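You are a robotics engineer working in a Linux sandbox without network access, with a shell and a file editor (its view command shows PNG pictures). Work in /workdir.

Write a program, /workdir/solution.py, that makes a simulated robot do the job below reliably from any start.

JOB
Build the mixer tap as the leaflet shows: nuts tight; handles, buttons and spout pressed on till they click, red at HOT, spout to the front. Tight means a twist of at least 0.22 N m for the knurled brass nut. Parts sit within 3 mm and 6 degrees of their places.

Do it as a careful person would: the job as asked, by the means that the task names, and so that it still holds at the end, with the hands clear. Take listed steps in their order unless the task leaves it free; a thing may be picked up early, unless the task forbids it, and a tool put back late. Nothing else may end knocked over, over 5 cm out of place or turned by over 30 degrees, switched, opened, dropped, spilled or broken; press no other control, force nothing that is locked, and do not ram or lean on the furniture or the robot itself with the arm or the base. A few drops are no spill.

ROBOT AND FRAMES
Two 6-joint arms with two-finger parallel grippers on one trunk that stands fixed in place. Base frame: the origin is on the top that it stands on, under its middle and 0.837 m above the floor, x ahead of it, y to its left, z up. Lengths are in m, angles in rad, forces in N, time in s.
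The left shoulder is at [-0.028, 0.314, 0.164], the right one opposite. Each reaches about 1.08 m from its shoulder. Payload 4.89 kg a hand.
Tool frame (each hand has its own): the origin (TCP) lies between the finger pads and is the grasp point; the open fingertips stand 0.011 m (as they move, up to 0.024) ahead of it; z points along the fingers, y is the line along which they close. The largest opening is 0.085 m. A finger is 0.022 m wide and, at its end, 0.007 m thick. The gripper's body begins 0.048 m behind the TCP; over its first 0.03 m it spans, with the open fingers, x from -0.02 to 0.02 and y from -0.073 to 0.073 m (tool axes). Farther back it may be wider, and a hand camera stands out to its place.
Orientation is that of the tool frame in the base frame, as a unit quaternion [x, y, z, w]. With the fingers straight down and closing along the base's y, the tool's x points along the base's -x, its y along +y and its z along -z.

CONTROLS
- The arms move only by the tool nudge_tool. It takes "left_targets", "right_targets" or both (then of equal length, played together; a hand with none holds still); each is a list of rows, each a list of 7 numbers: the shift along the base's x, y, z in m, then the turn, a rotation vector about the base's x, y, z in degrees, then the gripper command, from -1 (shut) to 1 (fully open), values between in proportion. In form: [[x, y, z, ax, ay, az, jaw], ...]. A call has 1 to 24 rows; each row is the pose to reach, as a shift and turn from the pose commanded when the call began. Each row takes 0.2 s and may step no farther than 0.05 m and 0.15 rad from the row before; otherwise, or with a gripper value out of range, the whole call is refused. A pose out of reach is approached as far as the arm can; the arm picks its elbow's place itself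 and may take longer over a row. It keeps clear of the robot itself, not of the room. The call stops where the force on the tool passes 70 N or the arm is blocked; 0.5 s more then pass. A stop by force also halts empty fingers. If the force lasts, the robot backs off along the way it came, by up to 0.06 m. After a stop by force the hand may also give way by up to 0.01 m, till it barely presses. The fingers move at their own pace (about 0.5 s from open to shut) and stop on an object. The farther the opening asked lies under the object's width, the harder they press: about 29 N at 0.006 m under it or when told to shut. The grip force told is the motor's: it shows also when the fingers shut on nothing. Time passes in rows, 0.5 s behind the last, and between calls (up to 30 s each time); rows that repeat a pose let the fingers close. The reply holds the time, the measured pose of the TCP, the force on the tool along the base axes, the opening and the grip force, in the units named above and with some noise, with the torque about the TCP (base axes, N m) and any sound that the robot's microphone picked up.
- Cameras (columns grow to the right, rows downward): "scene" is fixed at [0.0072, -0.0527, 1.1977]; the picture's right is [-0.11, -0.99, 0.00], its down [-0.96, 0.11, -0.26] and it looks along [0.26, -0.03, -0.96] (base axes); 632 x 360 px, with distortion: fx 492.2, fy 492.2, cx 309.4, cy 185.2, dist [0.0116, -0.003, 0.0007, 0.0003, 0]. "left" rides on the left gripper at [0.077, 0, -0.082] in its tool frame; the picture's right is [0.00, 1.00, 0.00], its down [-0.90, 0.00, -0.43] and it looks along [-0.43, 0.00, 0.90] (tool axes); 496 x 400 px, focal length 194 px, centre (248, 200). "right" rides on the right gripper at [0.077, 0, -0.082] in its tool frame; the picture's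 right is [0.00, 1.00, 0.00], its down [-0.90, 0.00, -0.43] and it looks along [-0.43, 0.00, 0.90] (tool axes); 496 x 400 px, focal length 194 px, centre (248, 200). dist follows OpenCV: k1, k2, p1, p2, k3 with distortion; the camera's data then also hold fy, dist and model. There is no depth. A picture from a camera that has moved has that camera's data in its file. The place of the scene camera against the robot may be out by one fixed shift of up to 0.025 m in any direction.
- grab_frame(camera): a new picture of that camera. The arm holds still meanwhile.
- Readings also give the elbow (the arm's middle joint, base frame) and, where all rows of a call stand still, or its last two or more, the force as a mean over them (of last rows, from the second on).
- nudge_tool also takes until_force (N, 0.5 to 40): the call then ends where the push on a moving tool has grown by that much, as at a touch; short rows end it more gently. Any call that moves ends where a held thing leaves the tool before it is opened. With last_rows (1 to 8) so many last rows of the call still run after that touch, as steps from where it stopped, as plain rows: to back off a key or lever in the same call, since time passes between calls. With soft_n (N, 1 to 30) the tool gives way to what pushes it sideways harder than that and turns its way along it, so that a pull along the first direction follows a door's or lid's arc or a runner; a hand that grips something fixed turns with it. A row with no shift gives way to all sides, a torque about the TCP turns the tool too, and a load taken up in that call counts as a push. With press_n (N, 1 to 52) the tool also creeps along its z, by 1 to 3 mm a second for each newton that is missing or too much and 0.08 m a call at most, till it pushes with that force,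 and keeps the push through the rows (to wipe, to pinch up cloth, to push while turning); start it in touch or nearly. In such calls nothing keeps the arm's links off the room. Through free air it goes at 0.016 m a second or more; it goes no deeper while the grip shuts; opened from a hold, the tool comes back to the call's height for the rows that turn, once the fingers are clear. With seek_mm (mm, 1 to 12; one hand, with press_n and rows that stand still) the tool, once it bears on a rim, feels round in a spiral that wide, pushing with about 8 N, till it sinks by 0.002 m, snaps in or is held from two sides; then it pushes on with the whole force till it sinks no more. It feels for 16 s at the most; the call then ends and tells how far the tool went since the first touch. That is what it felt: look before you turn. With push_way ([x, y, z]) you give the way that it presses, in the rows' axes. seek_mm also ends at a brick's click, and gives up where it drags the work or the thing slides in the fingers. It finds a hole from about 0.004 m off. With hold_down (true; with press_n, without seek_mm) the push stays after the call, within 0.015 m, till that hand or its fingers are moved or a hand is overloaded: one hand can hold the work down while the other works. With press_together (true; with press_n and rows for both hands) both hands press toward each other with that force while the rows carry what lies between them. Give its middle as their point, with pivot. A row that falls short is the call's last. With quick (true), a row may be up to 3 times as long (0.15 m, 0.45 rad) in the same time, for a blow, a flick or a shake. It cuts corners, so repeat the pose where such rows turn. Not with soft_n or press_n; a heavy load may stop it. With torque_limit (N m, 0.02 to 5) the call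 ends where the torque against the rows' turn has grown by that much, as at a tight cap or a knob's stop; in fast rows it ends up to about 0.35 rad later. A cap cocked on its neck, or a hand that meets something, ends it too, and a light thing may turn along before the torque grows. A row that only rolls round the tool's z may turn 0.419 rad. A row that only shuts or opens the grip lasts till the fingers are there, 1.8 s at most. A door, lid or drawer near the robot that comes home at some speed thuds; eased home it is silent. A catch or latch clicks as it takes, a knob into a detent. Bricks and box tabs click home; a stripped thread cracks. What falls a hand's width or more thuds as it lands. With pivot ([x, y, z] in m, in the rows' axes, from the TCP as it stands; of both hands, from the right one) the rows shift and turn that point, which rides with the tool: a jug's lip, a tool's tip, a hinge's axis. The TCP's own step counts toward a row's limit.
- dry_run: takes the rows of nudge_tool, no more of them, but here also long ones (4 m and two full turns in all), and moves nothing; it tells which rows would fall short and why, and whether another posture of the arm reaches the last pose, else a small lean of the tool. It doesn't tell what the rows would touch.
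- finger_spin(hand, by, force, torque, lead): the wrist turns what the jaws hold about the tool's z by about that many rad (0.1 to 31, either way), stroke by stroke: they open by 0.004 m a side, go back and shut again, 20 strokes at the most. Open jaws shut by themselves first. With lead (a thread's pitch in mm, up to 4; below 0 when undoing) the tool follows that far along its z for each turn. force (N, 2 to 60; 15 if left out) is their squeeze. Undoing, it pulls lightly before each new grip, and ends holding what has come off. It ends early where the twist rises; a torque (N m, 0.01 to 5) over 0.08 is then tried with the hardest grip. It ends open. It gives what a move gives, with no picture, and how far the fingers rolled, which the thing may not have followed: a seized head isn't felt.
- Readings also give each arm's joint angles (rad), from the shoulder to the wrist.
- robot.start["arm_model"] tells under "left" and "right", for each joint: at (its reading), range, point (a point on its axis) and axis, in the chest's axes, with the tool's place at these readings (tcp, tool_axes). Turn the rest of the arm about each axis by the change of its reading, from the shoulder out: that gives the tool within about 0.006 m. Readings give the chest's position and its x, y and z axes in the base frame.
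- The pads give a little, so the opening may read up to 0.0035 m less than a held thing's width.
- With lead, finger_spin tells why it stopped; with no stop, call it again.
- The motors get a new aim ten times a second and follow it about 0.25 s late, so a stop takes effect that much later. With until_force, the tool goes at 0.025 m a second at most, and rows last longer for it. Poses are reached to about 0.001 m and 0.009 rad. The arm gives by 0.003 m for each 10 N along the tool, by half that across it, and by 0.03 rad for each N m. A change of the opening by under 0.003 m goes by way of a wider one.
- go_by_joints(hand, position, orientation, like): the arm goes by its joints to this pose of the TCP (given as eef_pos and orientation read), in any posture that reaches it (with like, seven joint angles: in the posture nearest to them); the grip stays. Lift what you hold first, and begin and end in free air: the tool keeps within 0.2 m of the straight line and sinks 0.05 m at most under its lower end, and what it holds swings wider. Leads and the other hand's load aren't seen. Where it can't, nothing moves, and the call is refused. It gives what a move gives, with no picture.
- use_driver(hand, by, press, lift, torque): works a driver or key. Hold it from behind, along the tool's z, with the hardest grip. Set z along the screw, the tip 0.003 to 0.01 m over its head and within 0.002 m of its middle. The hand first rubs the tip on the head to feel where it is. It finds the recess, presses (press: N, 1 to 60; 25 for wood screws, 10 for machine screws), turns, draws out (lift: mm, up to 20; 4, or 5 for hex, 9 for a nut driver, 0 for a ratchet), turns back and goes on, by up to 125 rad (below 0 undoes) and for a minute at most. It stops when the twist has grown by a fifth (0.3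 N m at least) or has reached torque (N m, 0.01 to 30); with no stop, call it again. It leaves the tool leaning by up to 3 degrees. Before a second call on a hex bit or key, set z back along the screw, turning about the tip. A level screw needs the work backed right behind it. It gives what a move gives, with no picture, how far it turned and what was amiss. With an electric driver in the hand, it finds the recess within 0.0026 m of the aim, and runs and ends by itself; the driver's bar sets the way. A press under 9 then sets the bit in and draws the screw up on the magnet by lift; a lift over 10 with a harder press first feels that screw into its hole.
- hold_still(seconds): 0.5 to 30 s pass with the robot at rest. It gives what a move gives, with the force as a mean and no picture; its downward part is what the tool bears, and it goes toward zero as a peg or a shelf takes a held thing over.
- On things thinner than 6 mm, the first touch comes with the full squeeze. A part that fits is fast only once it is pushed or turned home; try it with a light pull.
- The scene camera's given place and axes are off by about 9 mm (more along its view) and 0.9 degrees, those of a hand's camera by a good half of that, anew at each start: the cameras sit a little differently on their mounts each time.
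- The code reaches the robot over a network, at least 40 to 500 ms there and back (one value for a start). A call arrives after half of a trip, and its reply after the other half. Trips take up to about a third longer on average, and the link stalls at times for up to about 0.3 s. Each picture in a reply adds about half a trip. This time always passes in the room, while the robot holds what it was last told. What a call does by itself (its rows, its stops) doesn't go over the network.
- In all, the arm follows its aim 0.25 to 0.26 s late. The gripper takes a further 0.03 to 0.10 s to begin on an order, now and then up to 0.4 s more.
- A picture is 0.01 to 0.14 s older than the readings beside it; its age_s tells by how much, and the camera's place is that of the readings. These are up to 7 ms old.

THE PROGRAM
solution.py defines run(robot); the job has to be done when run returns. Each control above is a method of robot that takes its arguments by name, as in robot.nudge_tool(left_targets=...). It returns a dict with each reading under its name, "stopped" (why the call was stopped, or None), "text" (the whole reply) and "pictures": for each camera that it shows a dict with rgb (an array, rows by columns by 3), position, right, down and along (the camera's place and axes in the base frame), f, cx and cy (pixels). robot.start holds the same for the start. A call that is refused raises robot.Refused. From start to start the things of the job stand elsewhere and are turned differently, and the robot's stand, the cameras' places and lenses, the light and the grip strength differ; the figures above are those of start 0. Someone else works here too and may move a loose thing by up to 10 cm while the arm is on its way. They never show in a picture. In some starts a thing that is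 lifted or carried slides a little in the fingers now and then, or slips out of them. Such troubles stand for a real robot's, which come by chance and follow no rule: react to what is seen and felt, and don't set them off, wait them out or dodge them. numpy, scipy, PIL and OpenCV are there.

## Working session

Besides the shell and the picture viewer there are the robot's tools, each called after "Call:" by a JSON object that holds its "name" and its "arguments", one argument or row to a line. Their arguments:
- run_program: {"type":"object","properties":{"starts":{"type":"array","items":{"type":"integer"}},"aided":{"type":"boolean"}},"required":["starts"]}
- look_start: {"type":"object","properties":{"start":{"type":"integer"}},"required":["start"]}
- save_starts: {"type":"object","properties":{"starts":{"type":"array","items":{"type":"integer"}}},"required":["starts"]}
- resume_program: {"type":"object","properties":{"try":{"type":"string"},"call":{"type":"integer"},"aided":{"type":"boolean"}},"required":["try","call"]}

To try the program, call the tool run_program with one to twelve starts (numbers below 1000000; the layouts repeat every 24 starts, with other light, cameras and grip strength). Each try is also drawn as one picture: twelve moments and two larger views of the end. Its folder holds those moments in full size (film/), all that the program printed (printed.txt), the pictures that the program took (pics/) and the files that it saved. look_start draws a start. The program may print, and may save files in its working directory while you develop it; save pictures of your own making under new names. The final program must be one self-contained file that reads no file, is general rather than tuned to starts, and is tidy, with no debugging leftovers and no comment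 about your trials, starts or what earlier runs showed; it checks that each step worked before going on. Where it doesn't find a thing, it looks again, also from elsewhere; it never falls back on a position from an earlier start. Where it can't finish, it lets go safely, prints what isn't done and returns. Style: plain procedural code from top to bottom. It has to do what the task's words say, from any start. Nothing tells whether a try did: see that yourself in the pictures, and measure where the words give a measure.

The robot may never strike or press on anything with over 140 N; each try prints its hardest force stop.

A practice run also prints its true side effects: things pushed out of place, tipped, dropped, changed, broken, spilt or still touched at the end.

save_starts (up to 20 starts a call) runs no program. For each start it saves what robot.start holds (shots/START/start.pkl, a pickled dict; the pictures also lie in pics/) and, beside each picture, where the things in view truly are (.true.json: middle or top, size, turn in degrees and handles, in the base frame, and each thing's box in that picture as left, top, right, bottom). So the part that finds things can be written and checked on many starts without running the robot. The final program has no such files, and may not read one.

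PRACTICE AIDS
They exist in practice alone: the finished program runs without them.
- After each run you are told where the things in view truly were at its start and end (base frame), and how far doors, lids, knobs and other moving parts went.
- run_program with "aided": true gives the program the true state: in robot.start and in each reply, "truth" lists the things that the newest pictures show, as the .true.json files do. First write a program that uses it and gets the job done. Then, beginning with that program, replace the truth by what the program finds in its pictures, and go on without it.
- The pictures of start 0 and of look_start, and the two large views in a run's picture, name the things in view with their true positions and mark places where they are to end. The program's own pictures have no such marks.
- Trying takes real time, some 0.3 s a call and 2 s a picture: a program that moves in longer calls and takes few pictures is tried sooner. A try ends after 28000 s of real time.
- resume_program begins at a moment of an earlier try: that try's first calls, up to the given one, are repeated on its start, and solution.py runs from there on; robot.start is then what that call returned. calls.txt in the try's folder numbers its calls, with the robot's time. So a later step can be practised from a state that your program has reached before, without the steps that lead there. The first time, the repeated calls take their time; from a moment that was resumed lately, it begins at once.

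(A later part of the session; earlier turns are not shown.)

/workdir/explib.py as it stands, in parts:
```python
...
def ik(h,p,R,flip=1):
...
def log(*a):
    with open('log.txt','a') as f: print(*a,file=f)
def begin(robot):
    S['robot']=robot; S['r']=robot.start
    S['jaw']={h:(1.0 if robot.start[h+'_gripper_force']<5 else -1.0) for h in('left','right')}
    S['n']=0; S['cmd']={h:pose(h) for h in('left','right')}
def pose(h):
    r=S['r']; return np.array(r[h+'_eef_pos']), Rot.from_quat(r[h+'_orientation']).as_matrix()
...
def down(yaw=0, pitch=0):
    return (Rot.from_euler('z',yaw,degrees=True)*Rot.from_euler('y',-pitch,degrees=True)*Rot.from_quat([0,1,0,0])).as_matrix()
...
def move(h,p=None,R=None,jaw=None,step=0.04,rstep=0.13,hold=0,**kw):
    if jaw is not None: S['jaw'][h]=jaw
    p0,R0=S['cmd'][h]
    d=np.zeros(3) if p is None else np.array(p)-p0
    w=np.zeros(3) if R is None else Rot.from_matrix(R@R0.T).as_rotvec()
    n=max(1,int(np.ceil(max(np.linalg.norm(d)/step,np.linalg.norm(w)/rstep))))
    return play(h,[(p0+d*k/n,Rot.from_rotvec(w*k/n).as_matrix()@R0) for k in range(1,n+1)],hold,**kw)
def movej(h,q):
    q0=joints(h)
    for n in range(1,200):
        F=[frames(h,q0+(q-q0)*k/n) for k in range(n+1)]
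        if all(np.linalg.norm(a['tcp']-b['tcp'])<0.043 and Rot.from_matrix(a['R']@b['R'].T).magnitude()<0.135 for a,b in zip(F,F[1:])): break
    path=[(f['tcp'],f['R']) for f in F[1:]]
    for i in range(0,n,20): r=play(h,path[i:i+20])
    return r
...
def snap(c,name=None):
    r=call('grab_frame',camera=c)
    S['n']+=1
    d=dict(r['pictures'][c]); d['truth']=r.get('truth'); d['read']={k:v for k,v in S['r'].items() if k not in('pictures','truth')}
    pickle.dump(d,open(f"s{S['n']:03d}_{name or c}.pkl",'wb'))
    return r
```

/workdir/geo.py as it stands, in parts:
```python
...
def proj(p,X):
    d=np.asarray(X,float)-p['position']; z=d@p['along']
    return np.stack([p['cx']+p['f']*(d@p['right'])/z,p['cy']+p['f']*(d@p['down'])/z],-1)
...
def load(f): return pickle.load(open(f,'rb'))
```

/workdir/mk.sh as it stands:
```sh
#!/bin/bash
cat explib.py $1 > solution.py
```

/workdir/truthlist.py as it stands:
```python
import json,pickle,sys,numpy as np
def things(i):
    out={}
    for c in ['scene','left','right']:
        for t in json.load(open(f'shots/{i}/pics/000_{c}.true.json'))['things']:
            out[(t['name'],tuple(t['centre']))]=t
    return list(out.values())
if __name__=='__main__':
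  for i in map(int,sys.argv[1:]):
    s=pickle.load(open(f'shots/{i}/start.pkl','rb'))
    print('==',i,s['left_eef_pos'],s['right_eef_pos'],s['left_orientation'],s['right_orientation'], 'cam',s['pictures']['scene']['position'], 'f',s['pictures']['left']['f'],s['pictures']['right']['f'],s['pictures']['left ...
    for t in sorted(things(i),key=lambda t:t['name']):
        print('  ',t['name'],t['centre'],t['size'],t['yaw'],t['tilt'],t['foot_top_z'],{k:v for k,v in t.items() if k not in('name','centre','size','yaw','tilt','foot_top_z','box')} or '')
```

Call:
{"name": "run_program", "arguments": {
  "starts": [12,13,14,15,16,17,18,19,20,21,22,23],
  "aided": true
}}

```text
start 12: the program ran to its end; ended at 29 s after 23 calls; force stops 0; side effects: none; picture: runs/008_start12/film.png
truly, at the start (base frame, m): mixer body middle [0.257, -0.015, 0.028], turned -30.0 degrees; orange seal middle [0.248, -0.235, 0.022], turned -90.0 degrees; orange seal middle [0.248, -0.295, 0.022], turned -90.0 degrees; orange seal middle [0.248, -0.355, 0.022], turned -90.0 degrees; valve cartridge middle [0.201, -0.249, 0.026], turned -84.0 degrees; bell cover middle [0.481, -0.129, 0.017], turned -45.0 degrees; valve cartridge middle [0.256, -0.528, 0.026], turned -151.0 degrees; bell cover middle [0.336, -0.164, 0.017], turned -172.0 degrees; riser pipe middle [0.443, -0.33, 0.061], turned -90.0 degrees; coil spring middle [0.513, -0.256, 0.012], turned -90.0 degrees; black collar middle [0.197, -0.333, 0.005], turned 68.0 degrees; knurled brass nut middle [0.44, -0.021, 0.007], turned 51.0 degrees; knurled brass nut middle [0.53, -0.458, 0.007], turned 29.0 degrees; knurled brass nut middle [0.203, -0.387, 0.013], turned -175.0 degrees; cross handle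 middle [0.378, -0.391, 0.025], turned -90.0 degrees; red button middle [0.248, -0.415, 0.024], turned -90.0 degrees
truly, at the end (base frame, m): mixer body middle [0.257, -0.015, 0.028], turned -30.0 degrees; orange seal middle [0.248, -0.235, 0.022], turned -90.0 degrees; orange seal middle [0.248, -0.295, 0.022], turned -90.0 degrees; orange seal middle [0.248, -0.355, 0.022], turned -90.0 degrees; valve cartridge middle [0.201, -0.249, 0.026], turned -84.0 degrees; bell cover middle [0.481, -0.129, 0.017], turned -45.0 degrees; valve cartridge middle [0.256, -0.528, 0.026], turned -151.0 degrees; bell cover middle [0.336, -0.164, 0.017], turned -172.0 degrees; riser pipe middle [0.443, -0.33, 0.061], turned -90.0 degrees; coil spring middle [0.513, -0.256, 0.012], turned -90.0 degrees; black collar middle [0.197, -0.333, 0.005], turned 68.0 degrees; knurled brass nut middle [0.53, -0.458, 0.007], turned 29.0 degrees; knurled brass nut middle [0.203, -0.387, 0.013], turned -175.0 degrees; cross handle middle [0.378, -0.391, 0.025], turned -90.0 degrees; red button middle [0.248, -0.415, 0.024], turned -90.0 degrees; cross handle middle [0.378, -0.47, 0.025], turned -90.0 degrees

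start 13: the program ran to its end; ended at 31 s after 23 calls; force stops 0; side effects: none; picture: runs/008_start13/film.png
truly, at the start (base frame, m): mixer body middle [0.281, -0.027, 0.028], turned 34.0 degrees; orange seal middle [0.243, -0.357, 0.022], turned -95.0 degrees; valve cartridge middle [0.526, -0.372, 0.009], turned -97.0 degrees; bell cover middle [0.495, -0.113, 0.017], turned -108.0 degrees; valve cartridge middle [0.381, -0.28, 0.036], turned -115.0 degrees; bell cover middle [0.491, -0.421, 0.017], turned -92.0 degrees; riser pipe middle [0.44, -0.347, 0.061], turned -95.0 degrees; coil spring middle [0.348, -0.218, 0.04], turned 165.0 degrees; black collar middle [0.301, -0.457, 0.015], turned 103.0 degrees; knurled brass nut middle [0.188, -0.341, 0.007], turned -54.0 degrees; knurled brass nut middle [0.298, -0.331, 0.017], turned 42.0 degrees; knurled brass nut middle [0.209, -0.259, 0.014], turned -10.0 degrees; cross handle middle [0.37, -0.403, 0.025], turned -95.0 degrees; red button middle [0.238, -0.416, 0.024], turned -95.0 degrees; cross handle middle [0.364, -0.482, 0.025], turned -95.0 degrees; blue button middle [0.234, -0.476, 0.024], turned -95.0 degrees
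truly, at the end (base frame, m): mixer body middle [0.281, -0.027, 0.028], turned 34.0 degrees; orange seal middle [0.253, -0.237, 0.022], turned -95.0 degrees; orange seal middle [0.248, -0.297, 0.022], turned -95.0 degrees; orange seal middle [0.243, -0.357, 0.022], turned -95.0 degrees; valve cartridge middle [0.526, -0.372, 0.009], turned -97.0 degrees; bell cover middle [0.495, -0.113, 0.017], turned -108.0 degrees; valve cartridge middle [0.381, -0.28, 0.036], turned -115.0 degrees; bell cover middle [0.491, -0.421, 0.017], turned -92.0 degrees; riser pipe middle [0.44, -0.347, 0.061], turned -95.0 degrees; coil spring middle [0.348, -0.218, 0.04], turned 165.0 degrees; black collar middle [0.301, -0.457, 0.015], turned 103.0 degrees; knurled brass nut middle [0.188, -0.341, 0.007], turned -54.0 degrees; knurled brass nut middle [0.298, -0.331, 0.017], turned 42.0 degrees; knurled brass nut middle [0.209, -0.259, 0.014], turned -10.0 degrees; cross handle middle [0.37, -0.403, 0.025], turned -95.0 degrees; red button middle [0.238, -0.416, 0.024], turned -95.0 degrees

start 14: the program ran to its end; ended at 27 s after 23 calls; force stops 0; side effects: none; picture: runs/008_start14/film.png
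truly, at the start (base frame, m): mixer body middle [0.327, -0.119, 0.028], turned -94.0 degrees; orange seal middle [0.247, -0.395, 0.022], turned -90.0 degrees; orange seal middle [0.247, -0.455, 0.022], turned -90.0 degrees; valve cartridge middle [0.489, -0.258, 0.026], turned -90.0 degrees; bell cover middle [0.333, -0.296, 0.024], turned 171.0 degrees; valve cartridge middle [0.487, -0.548, 0.027], turned -134.0 degrees; bell cover middle [0.445, -0.145, 0.017], turned 120.0 degrees; riser pipe middle [0.442, -0.43, 0.061], turned -90.0 degrees; coil spring middle [0.319, -0.636, 0.03], turned 132.0 degrees; black collar middle [0.23, -0.268, 0.005], turned 162.0 degrees; knurled brass nut middle [0.511, -0.362, 0.007], turned 23.0 degrees; knurled brass nut middle [0.518, -0.487, 0.007], turned -53.0 degrees; knurled brass nut middle [0.186, -0.529, 0.007], turned 119.0 degrees; cross handle middle [0.377, -0.491, 0.025], turned -90.0 degrees; red button middle [0.247, -0.515, 0.024], turned -90.0 degrees; cross handle middle [0.377, -0.57, 0.025], turned -90.0 degrees
truly, at the end (base frame, m): mixer body middle [0.327, -0.119, 0.028], turned -94.0 degrees; orange seal middle [0.247, -0.335, 0.022], turned -90.0 degrees; orange seal middle [0.247, -0.395, 0.022], turned -90.0 degrees; orange seal middle [0.247, -0.455, 0.022], turned -90.0 degrees; valve cartridge middle [0.489, -0.258, 0.026], turned -90.0 degrees; bell cover middle [0.333, -0.296, 0.024], turned 171.0 degrees; valve cartridge middle [0.487, -0.548, 0.027], turned -134.0 degrees; bell cover middle [0.445, -0.145, 0.017], turned 120.0 degrees; riser pipe middle [0.442, -0.43, 0.061], turned -90.0 degrees; coil spring middle [0.319, -0.636, 0.03], turned 132.0 degrees; black collar middle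 [0.23, -0.268, 0.005], turned 162.0 degrees; knurled brass nut middle [0.511, -0.362, 0.007], turned 23.0 degrees; knurled brass nut middle [0.518, -0.487, 0.007], turned -53.0 degrees; knurled brass nut middle [0.186, -0.529, 0.007], turned 119.0 degrees; cross handle middle [0.377, -0.491, 0.025], turned -90.0 degrees; red button middle [0.247, -0.515, 0.024], turned -90.0 degrees

start 15: the program ran to its end; ended at 30 s after 23 calls; force stops 0; side effects: none; picture: runs/008_start15/film.png
truly, at the start (base frame, m): mixer body middle [0.287, -0.129, 0.028], turned -98.0 degrees; orange seal middle [0.247, -0.335, 0.022], turned -90.0 degrees; orange seal middle [0.247, -0.395, 0.022], turned -90.0 degrees; orange seal middle [0.247, -0.455, 0.022], turned -90.0 degrees; valve cartridge middle [0.188, -0.289, 0.026], turned -57.0 degrees; bell cover middle [0.502, -0.36, 0.017], turned -63.0 degrees; valve cartridge middle [0.488, -0.517, 0.027], turned 93.0 degrees; bell cover middle [0.186, -0.477, 0.017], turned 131.0 degrees; riser pipe middle [0.442, -0.43, 0.061], turned -90.0 degrees; coil spring middle [0.31, -0.486, 0.04], turned 65.0 degrees; black collar middle [0.205, -0.396, 0.011], turned 53.0 degrees; knurled brass nut middle [0.497, -0.463, 0.007], turned 63.0 degrees; knurled brass nut middle [0.459, -0.208, 0.007], turned -141.0 degrees; knurled brass nut middle [0.347, -0.633, 0.007], turned 88.0 degrees; cross handle middle [0.377, -0.491, 0.025], turned -90.0 degrees; red button middle [0.247, -0.515, 0.024], turned -90.0 degrees
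truly, at the end (base frame, m): mixer body middle [0.287, -0.129, 0.028], turned -98.0 degrees; orange seal middle [0.247, -0.335, 0.022], turned -90.0 degrees; orange seal middle [0.247, -0.395, 0.022], turned -90.0 degrees; orange seal middle [0.247, -0.455, 0.022], turned -90.0 degrees; valve cartridge middle [0.188, -0.289, 0.026], turned -57.0 degrees; bell cover middle [0.502, -0.36, 0.017], turned -63.0 degrees; valve cartridge middle [0.488, -0.517, 0.027], turned 93.0 degrees; bell cover middle [0.186, -0.477, 0.017], turned 131.0 degrees; riser pipe middle [0.442, -0.43, 0.061], turned -90.0 degrees; coil spring middle [0.31, -0.486, 0.04], turned 65.0 degrees; black collar middle [0.205, -0.396, 0.011], turned 53.0 degrees; knurled brass nut middle [0.497, -0.463, 0.007], turned 63.0 degrees; knurled brass nut middle [0.459, -0.208, 0.007], turned -141.0 degrees; knurled brass nut middle [0.347, -0.633, 0.007], turned 88.0 degrees; cross handle middle [0.377, -0.491, 0.025], turned -90.0 degrees; red button middle [0.247, -0.515, 0.024], turned -90.0 degrees

start 16: the program ran to its end; ended at 33 s after 23 calls; force stops 0; side effects: none; picture: runs/008_start16/film.png
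truly, at the start (base frame, m): mixer body middle [0.212, -0.005, 0.028], turned -171.0 degrees; orange seal middle [0.247, -0.235, 0.022], turned -90.0 degrees; orange seal middle [0.247, -0.295, 0.022], turned -90.0 degrees; orange seal middle [0.247, -0.355, 0.022], turned -90.0 degrees; valve cartridge middle [0.418, -0.103, 0.026], turned -41.0 degrees; bell cover middle [0.484, -0.005, 0.017], turned 58.0 degrees; valve cartridge middle [0.437, -0.173, 0.026], turned 34.0 degrees; bell cover middle [0.507, -0.461, 0.017], turned 110.0 degrees; riser pipe middle [0.442, -0.33, 0.061], turned -90.0 degrees; coil spring middle [0.184, -0.488, 0.012], turned 95.0 degrees; black collar middle [0.189, -0.277, 0.005], turned -134.0 degrees; knurled brass nut middle [0.239, -0.164, 0.007], turned 25.0 degrees; knurled brass nut middle [0.493, -0.314, 0.007], turned -38.0 degrees; knurled brass nut middle [0.384, -0.156, 0.007], turned 88.0 degrees; cross handle middle [0.377, -0.391, 0.025], turned -90.0 degrees; red button middle [0.247, -0.415, 0.024], turned -90.0 degrees
truly, at the end (base frame, m): mixer body middle [0.212, -0.005, 0.028], turned -171.0 degrees; orange seal middle [0.247, -0.235, 0.022], turned -90.0 degrees; orange seal middle [0.247, -0.295, 0.022], turned -90.0 degrees; orange seal middle [0.247, -0.355, 0.022], turned -90.0 degrees; valve cartridge middle [0.437, -0.173, 0.026], turned 34.0 degrees; bell cover middle [0.507, -0.461, 0.017], turned 110.0 degrees; riser pipe middle [0.442, -0.33, 0.061], turned -90.0 degrees; coil spring middle [0.184, -0.488, 0.012], turned 95.0 degrees; black collar middle [0.189, -0.277, 0.005], turned -134.0 degrees; knurled brass nut middle [0.239, -0.164, 0.007], turned 25.0 degrees; knurled brass nut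 middle [0.493, -0.314, 0.007], turned -38.0 degrees; knurled brass nut middle [0.384, -0.156, 0.007], turned 88.0 degrees; cross handle middle [0.377, -0.391, 0.025], turned -90.0 degrees; red button middle [0.247, -0.415, 0.024], turned -90.0 degrees; cross handle middle [0.378, -0.49, 0.025], turned -44.0 degrees; blue button middle [0.247, -0.475, 0.024], turned -90.0 degrees

start 17: the program ran to its end; ended at 32 s after 23 calls; force stops 0; side effects: none; picture: runs/008_start17/film.png
truly, at the start (base frame, m): mixer body middle [0.396, -0.096, 0.029], turned -101.0 degrees; orange seal middle [0.247, -0.335, 0.022], turned -90.0 degrees; orange seal middle [0.247, -0.395, 0.022], turned -90.0 degrees; orange seal middle [0.247, -0.455, 0.022], turned -90.0 degrees; valve cartridge middle [0.313, -0.438, 0.036], turned 27.0 degrees; bell cover middle [0.501, -0.367, 0.017], turned -76.0 degrees; valve cartridge middle [0.216, -0.286, 0.026], turned -142.0 degrees; bell cover middle [0.51, -0.531, 0.017], turned 161.0 degrees; riser pipe middle [0.442, -0.43, 0.061], turned -90.0 degrees; coil spring middle [0.352, -0.372, 0.04], turned -114.0 degrees; black collar middle [0.292, -0.507, 0.015], turned 171.0 degrees; knurled brass nut middle [0.478, -0.275, 0.007], turned -119.0 degrees; knurled brass nut middle [0.23, -0.221, 0.007], turned -49.0 degrees; knurled brass nut middle [0.197, -0.566, 0.007], turned -175.0 degrees; cross handle middle [0.377, -0.491, 0.025], turned -90.0 degrees; red button middle [0.247, -0.515, 0.024], turned -90.0 degrees
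truly, at the end (base frame, m): mixer body middle [0.396, -0.096, 0.029], turned -101.0 degrees; orange seal middle [0.247, -0.335, 0.022], turned -90.0 degrees; orange seal middle [0.247, -0.395, 0.022], turned -90.0 degrees; orange seal middle [0.247, -0.455, 0.022], turned -90.0 degrees; valve cartridge middle [0.313, -0.438, 0.036], turned 27.0 degrees; bell cover middle [0.501, -0.367, 0.017], turned -76.0 degrees; valve cartridge middle [0.216, -0.286, 0.026], turned -142.0 degrees; bell cover middle [0.51, -0.531, 0.017], turned 161.0 degrees; riser pipe middle [0.442, -0.43, 0.061], turned -90.0 degrees; coil spring middle [0.352, -0.372, 0.04], turned -114.0 degrees; black collar middle [0.292, -0.507, 0.015], turned 171.0 degrees; knurled brass nut middle [0.478, -0.275, 0.007], turned -119.0 degrees; knurled brass nut middle [0.23, -0.221, 0.007], turned -49.0 degrees; knurled brass nut middle [0.197, -0.566, 0.007], turned -175.0 degrees; cross handle middle [0.377, -0.491, 0.025], turned -90.0 degrees; red button middle [0.247, -0.515, 0.024], turned -90.0 degrees

start 18: the program ran to its end; ended at 36 s after 23 calls; force stops 0; side effects: none; picture: runs/008_start18/film.png
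truly, at the start (base frame, m): mixer body middle [0.289, -0.072, 0.028], turned -43.0 degrees; orange seal middle [0.247, -0.335, 0.022], turned -90.0 degrees; orange seal middle [0.247, -0.395, 0.022], turned -90.0 degrees; orange seal middle [0.247, -0.455, 0.022], turned -90.0 degrees; valve cartridge middle [0.19, -0.383, 0.026], turned -130.0 degrees; bell cover middle [0.294, -0.251, 0.017], turned 50.0 degrees; valve cartridge middle [0.288, -0.328, 0.036], turned 65.0 degrees; bell cover middle [0.215, -0.252, 0.017], turned 74.0 degrees; riser pipe middle [0.442, -0.43, 0.061], turned -90.0 degrees; coil spring middle [0.327, -0.431, 0.04], turned -17.0 degrees; black collar middle [0.564, -0.51, 0.005], turned -125.0 degrees; knurled brass nut middle [0.495, -0.479, 0.007], turned 134.0 degrees; knurled brass nut middle [0.473, -0.256, 0.007], turned 120.0 degrees; knurled brass nut middle [0.474, -0.364, 0.017], turned 172.0 degrees; cross handle middle [0.377, -0.491, 0.025], turned -90.0 degrees; red button middle [0.247, -0.515, 0.024], turned -90.0 degrees
truly, at the end (base frame, m): mixer body middle [0.289, -0.072, 0.028], turned -43.0 degrees; orange seal middle [0.247, -0.335, 0.022], turned -90.0 degrees; orange seal middle [0.247, -0.395, 0.022], turned -90.0 degrees; orange seal middle [0.247, -0.455, 0.022], turned -90.0 degrees; valve cartridge middle [0.19, -0.383, 0.026], turned -130.0 degrees; bell cover middle [0.294, -0.251, 0.017], turned 50.0 degrees; valve cartridge middle [0.288, -0.328, 0.036], turned 65.0 degrees; bell cover middle [0.215, -0.252, 0.017], turned 74.0 degrees; riser pipe middle [0.442, -0.43, 0.061], turned -90.0 degrees; coil spring middle [0.327, -0.431, 0.04], turned -17.0 degrees; black collar middle [0.564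, -0.51, 0.005], turned -125.0 degrees; knurled brass nut middle [0.495, -0.479, 0.007], turned 134.0 degrees; knurled brass nut middle [0.473, -0.256, 0.007], turned 120.0 degrees; knurled brass nut middle [0.474, -0.364, 0.017], turned 172.0 degrees; cross handle middle [0.377, -0.491, 0.025], turned -90.0 degrees; red button middle [0.247, -0.515, 0.024], turned -90.0 degrees

start 19: the program ran to its end; ended at 39 s after 23 calls; force stops 0; side effects: none; picture: runs/008_start19/film.png
truly, at the start (base frame, m): mixer body middle [0.371, -0.144, 0.028], turned 2.0 degrees; orange seal middle [0.248, -0.335, 0.022], turned -90.0 degrees; orange seal middle [0.248, -0.395, 0.022], turned -90.0 degrees; orange seal middle [0.248, -0.455, 0.022], turned -90.0 degrees; bell cover middle [0.185, -0.552, 0.017], turned -100.0 degrees; valve cartridge middle [0.459, -0.349, 0.036], turned 90.0 degrees; bell cover middle [0.498, -0.275, 0.017], turned -72.0 degrees; riser pipe middle [0.443, -0.43, 0.061], turned -90.0 degrees; coil spring middle [0.497, -0.481, 0.03], turned 75.0 degrees; black collar middle [0.561, -0.488, 0.005], turned -11.0 degrees; knurled brass nut middle [0.192, -0.466, 0.007], turned 136.0 degrees; knurled brass nut middle [0.287, -0.627, 0.007], turned 12.0 degrees; knurled brass nut middle [0.366, -0.308, 0.017], turned -24.0 degrees; cross handle middle [0.378, -0.491, 0.025], turned -90.0 degrees; red button middle [0.248, -0.515, 0.024], turned -90.0 degrees; cross handle middle [0.378, -0.57, 0.025], turned -90.0 degrees
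truly, at the end (base frame, m): mixer body middle [0.371, -0.144, 0.028], turned 2.0 degrees; orange seal middle [0.248, -0.335, 0.022], turned -90.0 degrees; orange seal middle [0.248, -0.395, 0.022], turned -90.0 degrees; orange seal middle [0.248, -0.455, 0.022], turned -90.0 degrees; bell cover middle [0.185, -0.552, 0.017], turned -100.0 degrees; valve cartridge middle [0.459, -0.349, 0.036], turned 90.0 degrees; bell cover middle [0.498, -0.275, 0.017], turned -72.0 degrees; riser pipe middle [0.443, -0.43, 0.061], turned -90.0 degrees; coil spring middle [0.497, -0.481, 0.03], turned 75.0 degrees; black collar middle [0.561, -0.488, 0.005], turned -11.0 degrees; knurled brass nut middle [0.192, -0.466, 0.007], turned 136.0 degrees; knurled brass nut middle [0.287, -0.627, 0.007], turned 12.0 degrees; knurled brass nut middle [0.366, -0.308, 0.017], turned -24.0 degrees; cross handle middle [0.378, -0.491, 0.025], turned -90.0 degrees; red button middle [0.248, -0.515, 0.024], turned -90.0 degrees; cross handle middle [0.378, -0.57, 0.025], turned -90.0 degrees

start 20: the program ran to its end; ended at 32 s after 23 calls; force stops 0; side effects: none; picture: runs/008_start20/film.png
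truly, at the start (base frame, m): mixer body middle [0.249, -0.123, 0.028], turned 1.0 degrees; orange seal middle [0.198, -0.285, 0.022], turned -90.0 degrees; orange seal middle [0.198, -0.345, 0.022], turned -90.0 degrees; orange seal middle [0.198, -0.405, 0.022], turned -90.0 degrees; valve cartridge middle [0.329, -0.033, 0.026], turned -142.0 degrees; bell cover middle [0.453, -0.409, 0.017], turned 117.0 degrees; valve cartridge middle [0.151, -0.291, 0.026], turned -56.0 degrees; bell cover middle [0.448, -0.199, 0.017], turned -159.0 degrees; riser pipe middle [0.393, -0.38, 0.061], turned -90.0 degrees; coil spring middle [0.476, -0.533, 0.03], turned 25.0 degrees; black collar middle [0.24, -0.501, 0.015], turned -121.0 degrees; knurled brass nut middle [0.152, -0.511, 0.013], turned 62.0 degrees; knurled brass nut middle [0.408, -0.106, 0.007], turned -75.0 degrees; knurled brass nut middle [0.242, -0.226, 0.007], turned -68.0 degrees; cross handle middle [0.328, -0.441, 0.025], turned -90.0 degrees; cross handle middle [0.328, -0.52, 0.025], turned -90.0 degrees
truly, at the end (base frame, m): mixer body middle [0.249, -0.123, 0.028], turned 1.0 degrees; orange seal middle [0.198, -0.285, 0.022], turned -90.0 degrees; orange seal middle [0.198, -0.345, 0.022], turned -90.0 degrees; orange seal middle [0.198, -0.405, 0.022], turned -90.0 degrees; valve cartridge middle [0.329, -0.033, 0.026], turned -142.0 degrees; bell cover middle [0.453, -0.409, 0.017], turned 117.0 degrees; valve cartridge middle [0.151, -0.291, 0.026], turned -56.0 degrees; bell cover middle [0.448, -0.199, 0.017], turned -159.0 degrees; riser pipe middle [0.393, -0.38, 0.061], turned -90.0 degrees; black collar middle [0.24, -0.501, 0.015], turned -121.0 degrees; knurled brass nut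 middle [0.152, -0.511, 0.013], turned 62.0 degrees; knurled brass nut middle [0.408, -0.106, 0.007], turned -75.0 degrees; knurled brass nut middle [0.242, -0.226, 0.007], turned -68.0 degrees; cross handle middle [0.328, -0.441, 0.025], turned -90.0 degrees; red button middle [0.198, -0.465, 0.024], turned -90.0 degrees; cross handle middle [0.328, -0.52, 0.025], turned -90.0 degrees

start 21: the program ran to its end; ended at 30 s after 23 calls; force stops 0; side effects: none; picture: runs/008_start21/film.png
truly, at the start (base frame, m): mixer body middle [0.357, -0.038, 0.028], turned -97.0 degrees; orange seal middle [0.247, -0.235, 0.022], turned -90.0 degrees; orange seal middle [0.247, -0.295, 0.022], turned -90.0 degrees; orange seal middle [0.247, -0.355, 0.022], turned -90.0 degrees; valve cartridge middle [0.22, -0.181, 0.026], turned -52.0 degrees; bell cover middle [0.465, -0.194, 0.023], turned 91.0 degrees; valve cartridge middle [0.508, -0.257, 0.026], turned 168.0 degrees; bell cover middle [0.512, -0.433, 0.017], turned 115.0 degrees; riser pipe middle [0.442, -0.33, 0.061], turned -90.0 degrees; coil spring middle [0.504, -0.509, 0.03], turned -144.0 degrees; black collar middle [0.456, -0.536, 0.005], turned 164.0 degrees; knurled brass nut middle [0.185, -0.293, 0.007], turned -132.0 degrees; knurled brass nut middle [0.227, -0.123, 0.007], turned -179.0 degrees; knurled brass nut middle [0.186, -0.367, 0.007], turned 30.0 degrees; cross handle middle [0.377, -0.391, 0.025], turned -90.0 degrees; red button middle [0.247, -0.415, 0.024], turned -90.0 degrees
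truly, at the end (base frame, m): mixer body middle [0.357, -0.038, 0.028], turned -97.0 degrees; orange seal middle [0.247, -0.235, 0.022], turned -90.0 degrees; orange seal middle [0.247, -0.295, 0.022], turned -90.0 degrees; orange seal middle [0.247, -0.355, 0.022], turned -90.0 degrees; valve cartridge middle [0.22, -0.181, 0.026], turned -52.0 degrees; bell cover middle [0.465, -0.194, 0.023], turned 91.0 degrees; valve cartridge middle [0.508, -0.257, 0.026], turned 168.0 degrees; bell cover middle [0.512, -0.433, 0.017], turned 115.0 degrees; riser pipe middle [0.442, -0.33, 0.061], turned -90.0 degrees; coil spring middle [0.504, -0.509, 0.03], turned -144.0 degrees; black collar middle [0.456, -0.536, 0.005], turned 164.0 degrees; knurled brass nut middle [0.185, -0.293, 0.007], turned -132.0 degrees; knurled brass nut middle [0.227, -0.123, 0.007], turned -179.0 degrees; knurled brass nut middle [0.186, -0.367, 0.007], turned 30.0 degrees; cross handle middle [0.377, -0.391, 0.025], turned -90.0 degrees; red button middle [0.247, -0.415, 0.024], turned -90.0 degrees

start 22: the program ran to its end; ended at 36 s after 23 calls; force stops 0; side effects: none; picture: runs/008_start22/film.png
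truly, at the start (base frame, m): mixer body middle [0.368, 0.009, 0.028], turned 177.0 degrees; orange seal middle [0.247, -0.235, 0.022], turned -90.0 degrees; orange seal middle [0.247, -0.295, 0.022], turned -90.0 degrees; valve cartridge middle [0.313, -0.208, 0.036], turned 15.0 degrees; bell cover middle [0.339, -0.271, 0.027], turned -57.0 degrees; valve cartridge middle [0.532, -0.355, 0.026], turned -38.0 degrees; bell cover middle [0.195, -0.222, 0.022], turned 22.0 degrees; riser pipe middle [0.442, -0.33, 0.061], turned -90.0 degrees; coil spring middle [0.268, -0.533, 0.03], turned -122.0 degrees; black collar middle [0.185, -0.524, 0.005], turned 104.0 degrees; knurled brass nut middle [0.203, -0.357, 0.013], turned 101.0 degrees; knurled brass nut middle [0.506, -0.202, 0.007], turned -55.0 degrees; knurled brass nut middle [0.605, -0.402, 0.007], turned -138.0 degrees; cross handle middle [0.377, -0.391, 0.025], turned -90.0 degrees; red button middle [0.247, -0.415, 0.024], turned -90.0 degrees; cross handle middle [0.377, -0.47, 0.025], turned -90.0 degrees
truly, at the end (base frame, m): mixer body middle [0.368, 0.009, 0.028], turned 177.0 degrees; orange seal middle [0.247, -0.235, 0.022], turned -90.0 degrees; orange seal middle [0.247, -0.295, 0.022], turned -90.0 degrees; orange seal middle [0.247, -0.355, 0.022], turned -90.0 degrees; valve cartridge middle [0.313, -0.208, 0.036], turned 15.0 degrees; bell cover middle [0.339, -0.271, 0.027], turned -57.0 degrees; valve cartridge middle [0.532, -0.355, 0.026], turned -38.0 degrees; bell cover middle [0.195, -0.222, 0.022], turned 22.0 degrees; riser pipe middle [0.442, -0.33, 0.061], turned -90.0 degrees; coil spring middle [0.268, -0.533, 0.03], turned -122.0 degrees; black collar middle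 [0.185, -0.524, 0.005], turned 104.0 degrees; knurled brass nut middle [0.203, -0.357, 0.013], turned 101.0 degrees; knurled brass nut middle [0.506, -0.202, 0.007], turned -55.0 degrees; knurled brass nut middle [0.605, -0.402, 0.007], turned -138.0 degrees; cross handle middle [0.377, -0.391, 0.025], turned -90.0 degrees; red button middle [0.247, -0.415, 0.024], turned -90.0 degrees

start 23: the program ran to its end; ended at 33 s after 23 calls; force stops 0; side effects: none; picture: runs/008_start23/film.png
truly, at the start (base frame, m): mixer body middle [0.318, -0.111, 0.028], turned 7.0 degrees; orange seal middle [0.247, -0.335, 0.022], turned -90.0 degrees; orange seal middle [0.247, -0.395, 0.022], turned -90.0 degrees; orange seal middle [0.247, -0.455, 0.022], turned -90.0 degrees; valve cartridge middle [0.488, -0.555, 0.027], turned 150.0 degrees; bell cover middle [0.424, -0.22, 0.017], turned 4.0 degrees; valve cartridge middle [0.506, -0.385, 0.026], turned 110.0 degrees; bell cover middle [0.377, -0.415, 0.027], turned -90.0 degrees; riser pipe middle [0.442, -0.43, 0.061], turned -90.0 degrees; coil spring middle [0.389, -0.64, 0.03], turned -59.0 degrees; black collar middle [0.504, -0.227, 0.005], turned 180.0 degrees; knurled brass nut middle [0.213, -0.249, 0.007], turned 75.0 degrees; knurled brass nut middle [0.314, -0.236, 0.007], turned 157.0 degrees; knurled brass nut middle [0.198, -0.575, 0.012], turned 157.0 degrees; cross handle middle [0.377, -0.491, 0.025], turned -90.0 degrees; red button middle [0.247, -0.515, 0.024], turned -90.0 degrees
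truly, at the end (base frame, m): orange seal middle [0.247, -0.335, 0.022], turned -90.0 degrees; orange seal middle [0.247, -0.395, 0.022], turned -90.0 degrees; orange seal middle [0.247, -0.455, 0.022], turned -90.0 degrees; valve cartridge middle [0.488, -0.555, 0.027], turned 150.0 degrees; bell cover middle [0.424, -0.22, 0.017], turned 4.0 degrees; valve cartridge middle [0.506, -0.385, 0.026], turned 110.0 degrees; bell cover middle [0.377, -0.415, 0.027], turned -90.0 degrees; riser pipe middle [0.442, -0.43, 0.061], turned -90.0 degrees; coil spring middle [0.389, -0.64, 0.03], turned -59.0 degrees; black collar middle [0.504, -0.227, 0.005], turned 180.0 degrees; knurled brass nut middle [0.213, -0.249, 0.007], turned 75.0 degrees; knurled brass nut middle [0.314, -0.236, 0.007], turned 157.0 degrees; knurled brass nut middle [0.198, -0.575, 0.012], turned 157.0 degrees; cross handle middle [0.377, -0.491, 0.025], turned -90.0 degrees; red button middle [0.247, -0.515, 0.024], turned -90.0 degrees; cross handle middle [0.377, -0.57, 0.025], turned -90.0 degrees
```

```bash
cd /workdir; cat > layouts.py <<'E'
import pickle,glob,json,numpy as np
from truthlist import things
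def rundir(i): return f'runs/007_start{i}' if i<12 else f'runs/008_start{i}'
def layout(i):
    out={(t['name'],tuple(t['centre'])):t for t in things(i)}
    for f in glob.glob(rundir(i)+'/s*.pkl'):
        for t in pickle.load(open(f,'rb'))['truth']: out[(t['name'],tuple(t['centre']))]=t
    return sorted(out.values(),key=lambda t:t['name'])
if __name__=='__main__':
    L={i:layout(i) for i in range(24)}
    pickle.dump(L,open('layouts.pkl','wb'))
    for i,l in L.items():
        print(i,len(l),[(t['name'].split()[-1],t['centre'],t['tilt']) for t in l if t['tilt']>0])
    print({t['name']:t['size'] for l in L.values() for t in l})
E
python3 layouts.py; python3 - <<'E'
import pickle,cv2,numpy as np,glob
from layouts import rundir
ims=[]
for i in range(24):
    p=pickle.load(open(glob.glob(rundir(i)+'/s007*')[0],'rb')); 
    # ortho mosaic of the counter from all views
    xs=np.arange(0.75,-0.05,-0.0025); ys=np.arange(0.3,-0.8,-0.0025)
    X=np.stack([*np.meshgrid(xs,ys,indexing='ij'),np.zeros((len(xs),len(ys)))+0.005],-1)
    best=np.zeros(X.shape[:2]); out=np.zeros(X.shape,np.uint8)
    from geo import proj
    for f in sorted(glob.glob(rundir(i)+'/s00*.pkl')):
        p=pickle.load(open(f,'rb')); uv=proj(p,X).astype(np.float32)
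        d=X-p['position']; w=-d[...,2]/np.linalg.norm(d,axis=-1)**2
        w*=(uv[...,0]>0)&(uv[...,0]<495)&(uv[...,1]>0)&((uv[...,1]<232)|((abs(uv[...,0]-248)<55)&(uv[...,1]<320)))&(d@p['along']>0)
        im=cv2.remap(p['rgb'][...,::-1].copy(),uv[...,0],uv[...,1],cv2.INTER_LINEAR)
        m=w>best; out[m]=im[m]; best[m]=w[m]
    cv2.putText(out,str(i),(3,20),0,0.7,(0,255,0),2); ims.append(out)
for g in range(2):
    cv2.imwrite(f'v/m{g}.png',np.vstack([np.hstack(ims[g*12+k*4:g*12+k*4+4]) for k in range(3)]))
E
```

```text
0 18 []
1 18 [('spring', [0.113, -0.303, 0.012], 90)]
2 19 []
3 17 [('nut', [0.405, -0.3, 0.016], 32)]
4 18 []
5 17 [('cartridge', [0.344, -0.178, 0.016], 77)]
6 17 [('cover', [0.193, -0.473, 0.022], 15)]
7 18 []
8 17 [('cartridge', [0.532, -0.393, 0.009], 102)]
9 19 []
10 19 [('collar', [0.486, -0.307, 0.01], 24)]
11 18 [('nut', [0.204, -0.304, 0.014], 22)]
12 17 [('spring', [0.513, -0.256, 0.012], 90), ('nut', [0.203, -0.387, 0.013], 21)]
13 18 [('nut', [0.209, -0.259, 0.014], 24), ('cartridge', [0.526, -0.372, 0.009], 102)]
14 18 [('cover', [0.333, -0.296, 0.024], 24), ('cartridge', [0.487, -0.548, 0.027], 7)]
15 17 [('collar', [0.205, -0.396, 0.011], 26), ('cartridge', [0.488, -0.517, 0.027], 7)]
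16 18 [('spring', [0.184, -0.488, 0.012], 90)]
17 17 []
18 16 []
19 17 []
20 18 [('nut', [0.152, -0.511, 0.013], 20)]
21 18 [('cover', [0.465, -0.194, 0.023], 18)]
22 17 [('cover', [0.195, -0.222, 0.022], 16), ('nut', [0.203, -0.357, 0.013], 21)]
23 17 [('nut', [0.198, -0.575, 0.012], 17), ('cartridge', [0.488, -0.555, 0.027], 7)]
{'bell cover': [0.044, 0.044, 0.034], 'black collar': [0.029, 0.028, 0.01], 'blue button': [0.018, 0.018, 0.01], 'coil spring': [0.026, 0.024, 0.06], 'cross handle': [0.057, 0.057, 0.029], 'knurled brass nut': [0.036, 0.036, 0.015], 'mixer body': [0.24, 0.11, 0.056], 'orange seal': [0.018, 0.018, 0.006], 'red button': [0.018, 0.018, 0.01], 'riser pipe': [0.025, 0.025, 0.102], 'valve cartridge': [0.025, 0.025, 0.052], 'swan neck': [0.024, 0.126, 0.123], 'mixer tap leaflet': [0.42, 0.193, 0.265]}
```

View /workdir/v/m0.png

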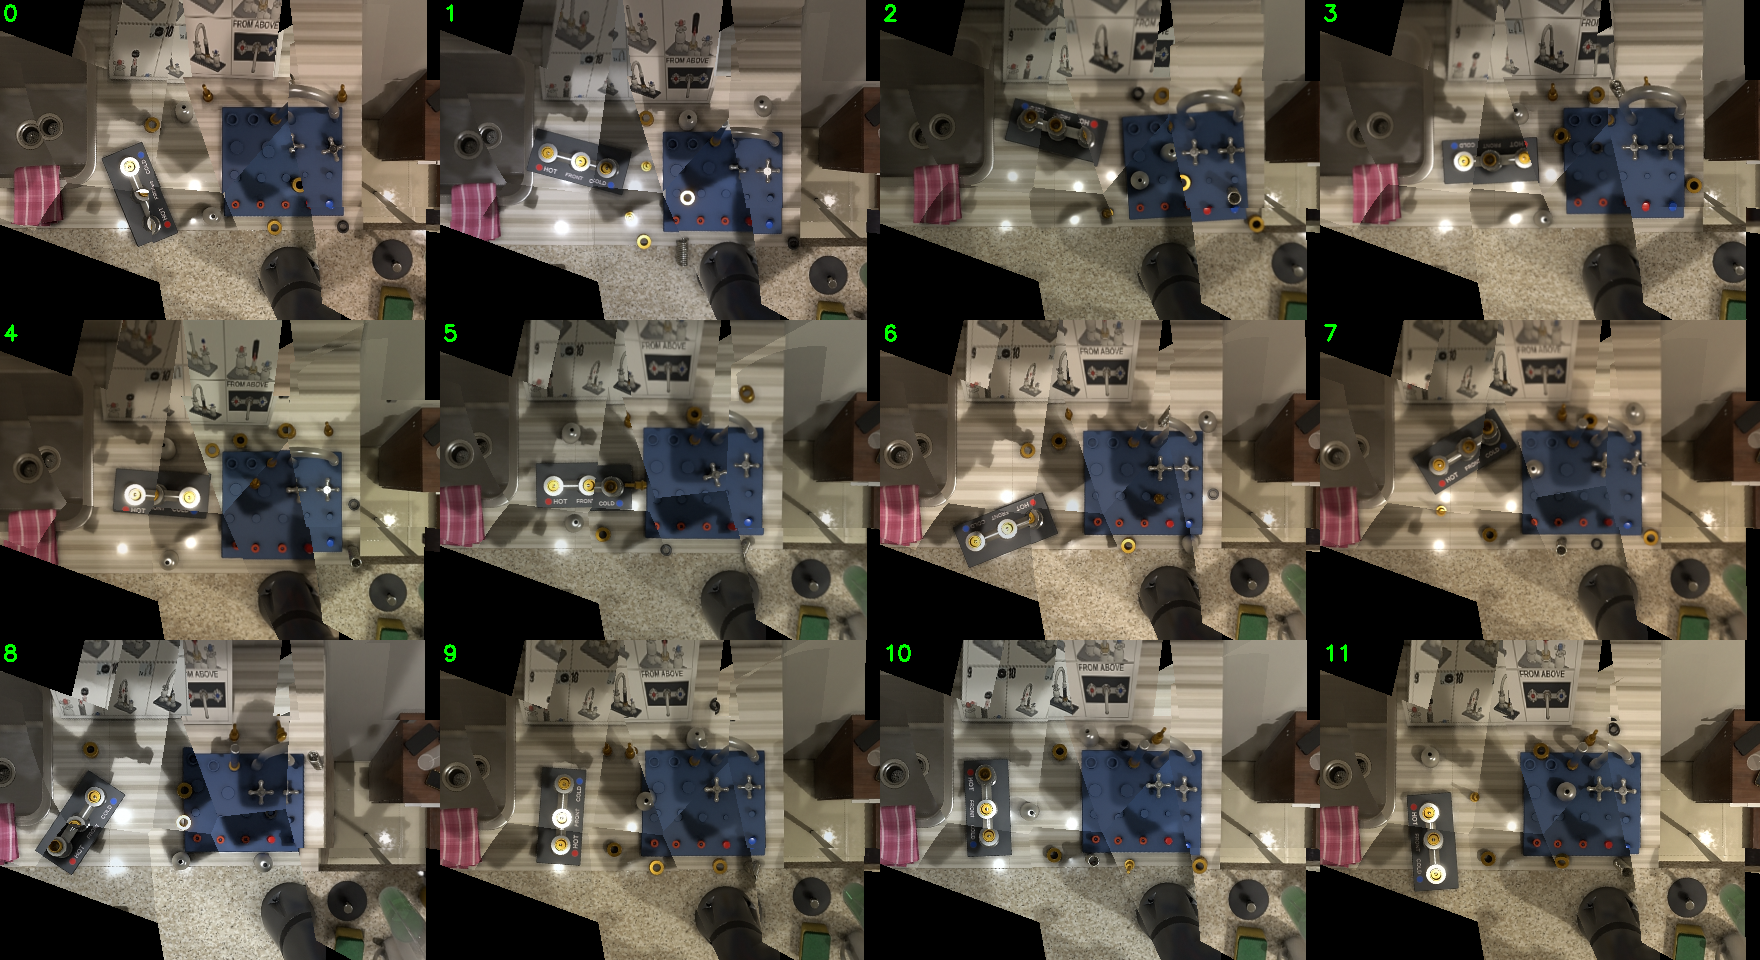

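View /workdir/v/m1.png

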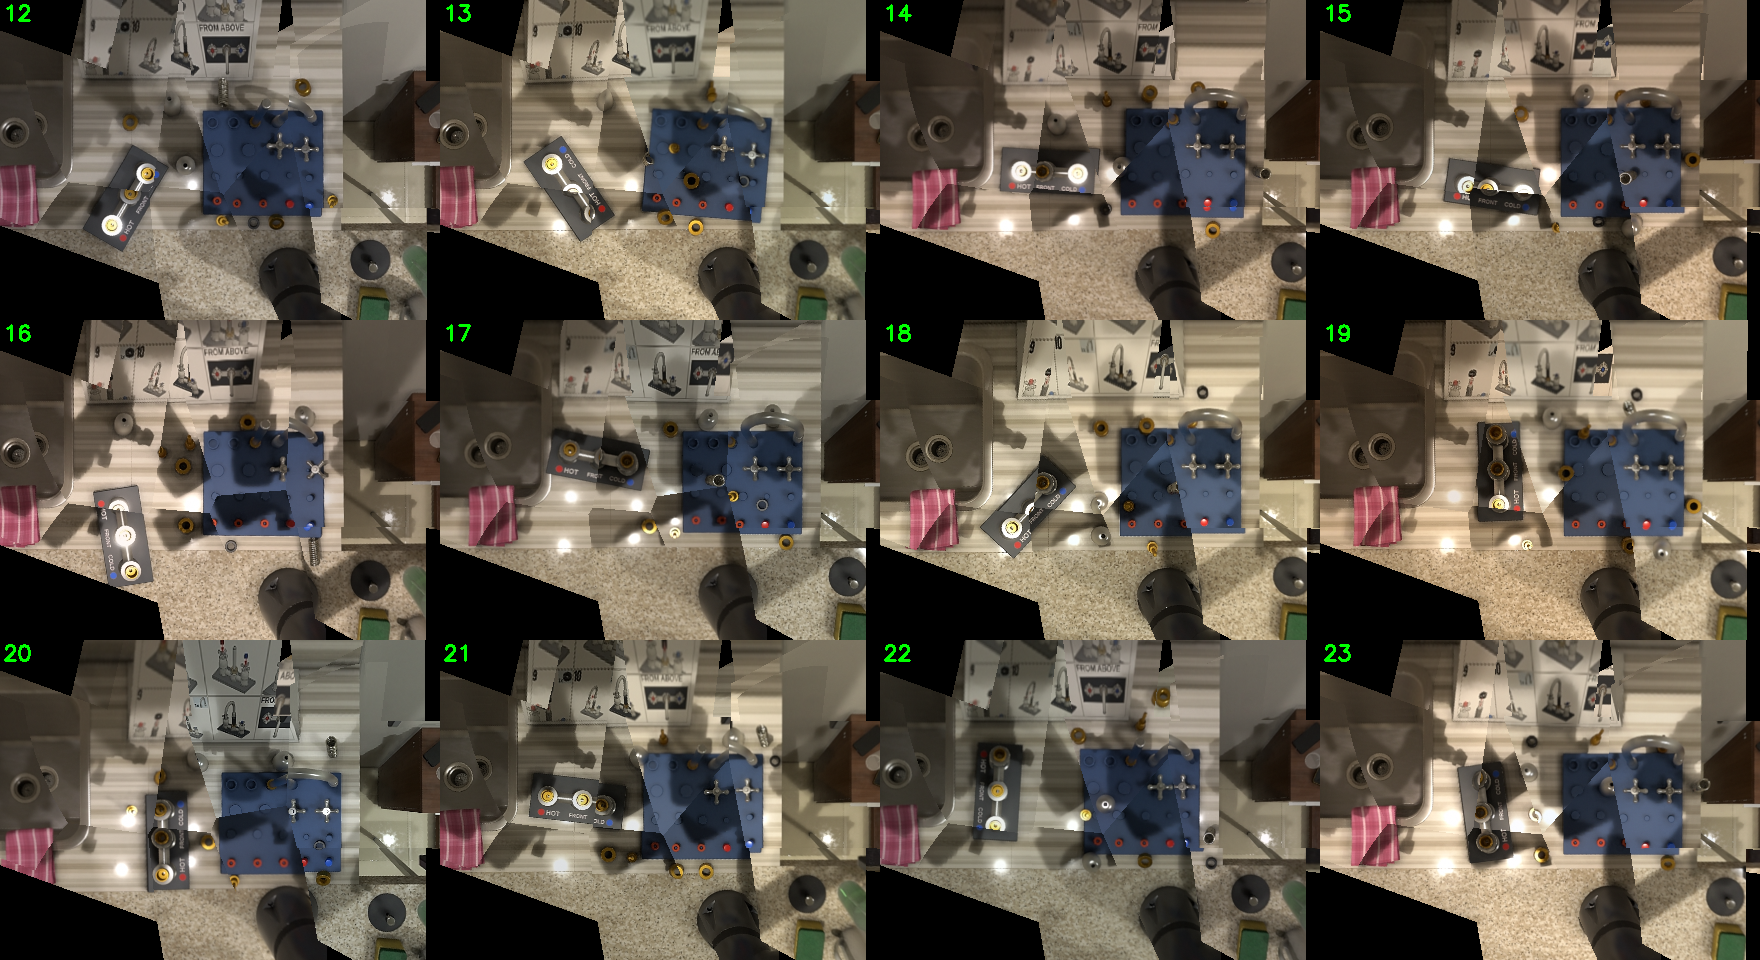

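```bash
cd /workdir; cat > calib.py <<'E'
import numpy as np, cv2
from scipy.optimize import least_squares
from scipy.spatial.transform import Rotation as Rot
def rawcam(p):
    return np.array(p['position']), Rot.from_matrix(np.stack([p['right'],p['down'],p['along']],1)).as_matrix()
def features(p):
    g=cv2.cvtColor(p['rgb'],cv2.COLOR_RGB2GRAY)
    mask=np.zeros_like(g); mask[:228]=255; mask[:320,195:300]=255
    g=np.log(g.astype(np.float32)+12); g=g-cv2.GaussianBlur(g,(0,0),12); g=np.clip(128+170*g,0,255).astype(np.uint8)
    k,d=cv2.SIFT_create(1500,contrastThreshold=0.02,enable_precise_upscale=True).detectAndCompute(g,mask)
    uv=np.array([a.pt for a in k]); return np.c_[(uv-[p['cx'],p['cy']])/p['f'],np.ones(len(uv))],np.sqrt(d/d.sum(1,keepdims=True))
def calibrate(ps,verbose=False,focal=False):
    F=[features(p) for p in ps]; C=[rawcam(p) for p in ps]; I,J,A,B=[],[],[],[]
    for i in range(len(ps)):
        for j in range(i):
            m=cv2.BFMatcher().knnMatch(F[i][1],F[j][1],k=2)
            for a,b in m:
                if a.distance<0.8*b.distance: I.append(i);J.append(j);A.append(F[i][0][a.queryIdx]);B.append(F[j][0][a.trainIdx])
    I,J,A,B=map(np.array,(I,J,A,B)); P=np.array([c[0] for c in C]); R=np.array([c[1] for c in C])
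    def gaps(x):
        Pc=P+R@x[:3]/1000; Rc=R@Rot.from_rotvec(np.radians(x[3:6])).as_matrix()
        k=np.array([1+x[6]/100,1+x[6]/100,1]) if focal else 1
        a=np.einsum('nij,nj->ni',Rc[I],A*k); b=np.einsum('nij,nj->ni',Rc[J],B*k); n=np.cross(a,b); nn=(n*n).sum(1); d=Pc[J]-Pc[I]
        s=(np.cross(d,b)*n).sum(1)/nn; t=(np.cross(d,a)*n).sum(1)/nn
        return (d*n).sum(1)/np.sqrt(nn)/np.hypot(s,t)*ps[0]['f'],(Pc[I]+a*s[:,None]+Pc[J]+b*t[:,None])/2,np.minimum(s,t)
    x=np.zeros(7 if focal else 6)
    for gate,sc in [(10,3),(4,1),(1.5,0.3),(1,0.2)]:
        e,X,dep=gaps(x); ok=(abs(e)<gate)&(dep>0.07)&(dep<0.7)&(X[:,2]>-0.03)
        r=least_squares(lambda x:np.r_[gaps(x)[0][ok],x[:3]*0.02,x[3:]*0.2],x,loss='cauchy',f_scale=sc); x=r.x
    e,X,dep=gaps(x); sd=np.sqrt(np.diag(np.linalg.inv(r.jac.T@r.jac)))*np.median(abs(e[ok]))*1.5
    g=ok&(X[:,0]<0.13)&(abs(X[:,2])<0.01)
    if verbose: print(len(e),ok.sum(),'med %.2f'%np.median(abs(e[ok])),x.round(2),'sd',sd.round(2),'granite',g.sum(),np.round(np.median(X[g,2])*1000,2) if g.any() else None)
    return x,X[ok]
def fix(p,x):
    P,R=rawcam(p); q=dict(p); q['position']=P+R@x[:3]/1000; R=R@Rot.from_rotvec(np.radians(x[3:6])).as_matrix()
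    q['right'],q['down'],q['along']=R.T; return q
E
cat > e1.py <<'E'
def run(robot):
    begin(robot)
    move('left',[0.30,0.30,0.3],down(0,0))
    p,R=pose('right'); move('right',[p[0],p[1],0.36])
    movej('right',ik('right',[0.40,-0.45,0.3],down(0,0)))
    for p,y,pt in [([0.40,-0.22,0.24],0,25),([0.44,-0.14,0.24],45,10),([0.36,-0.06,0.22],90,0),([0.30,-0.12,0.2],150,0),([0.24,-0.1,0.2],170,25),([0.3,-0.05,0.2],100,-15),([0.25,-0.1,0.2],20,-15),([0.36,-0.18,0.22],-50,0)]:
        move('right',p,down(y,pt),hold=2); snap('right','calR')
    movej('right',ik('right',[0.3,-0.7,0.36],down(-45,0)))
    for p,y,pt in [([0.40,-0.05,0.24],0,25),([0.44,-0.14,0.24],-45,10),([0.36,-0.16,0.22],-90,0),([0.30,-0.05,0.2],-150,0),([0.24,-0.05,0.2],-170,25),([0.3,-0.15,0.2],-100,-15),([0.25,-0.1,0.2],-20,-15),([0.36,-0.05,0.22],50,0)]:
        move('left',p,down(y,pt),hold=2); snap('left','calL')
E
./mk.sh e1.py
```

```text
(no output)
```

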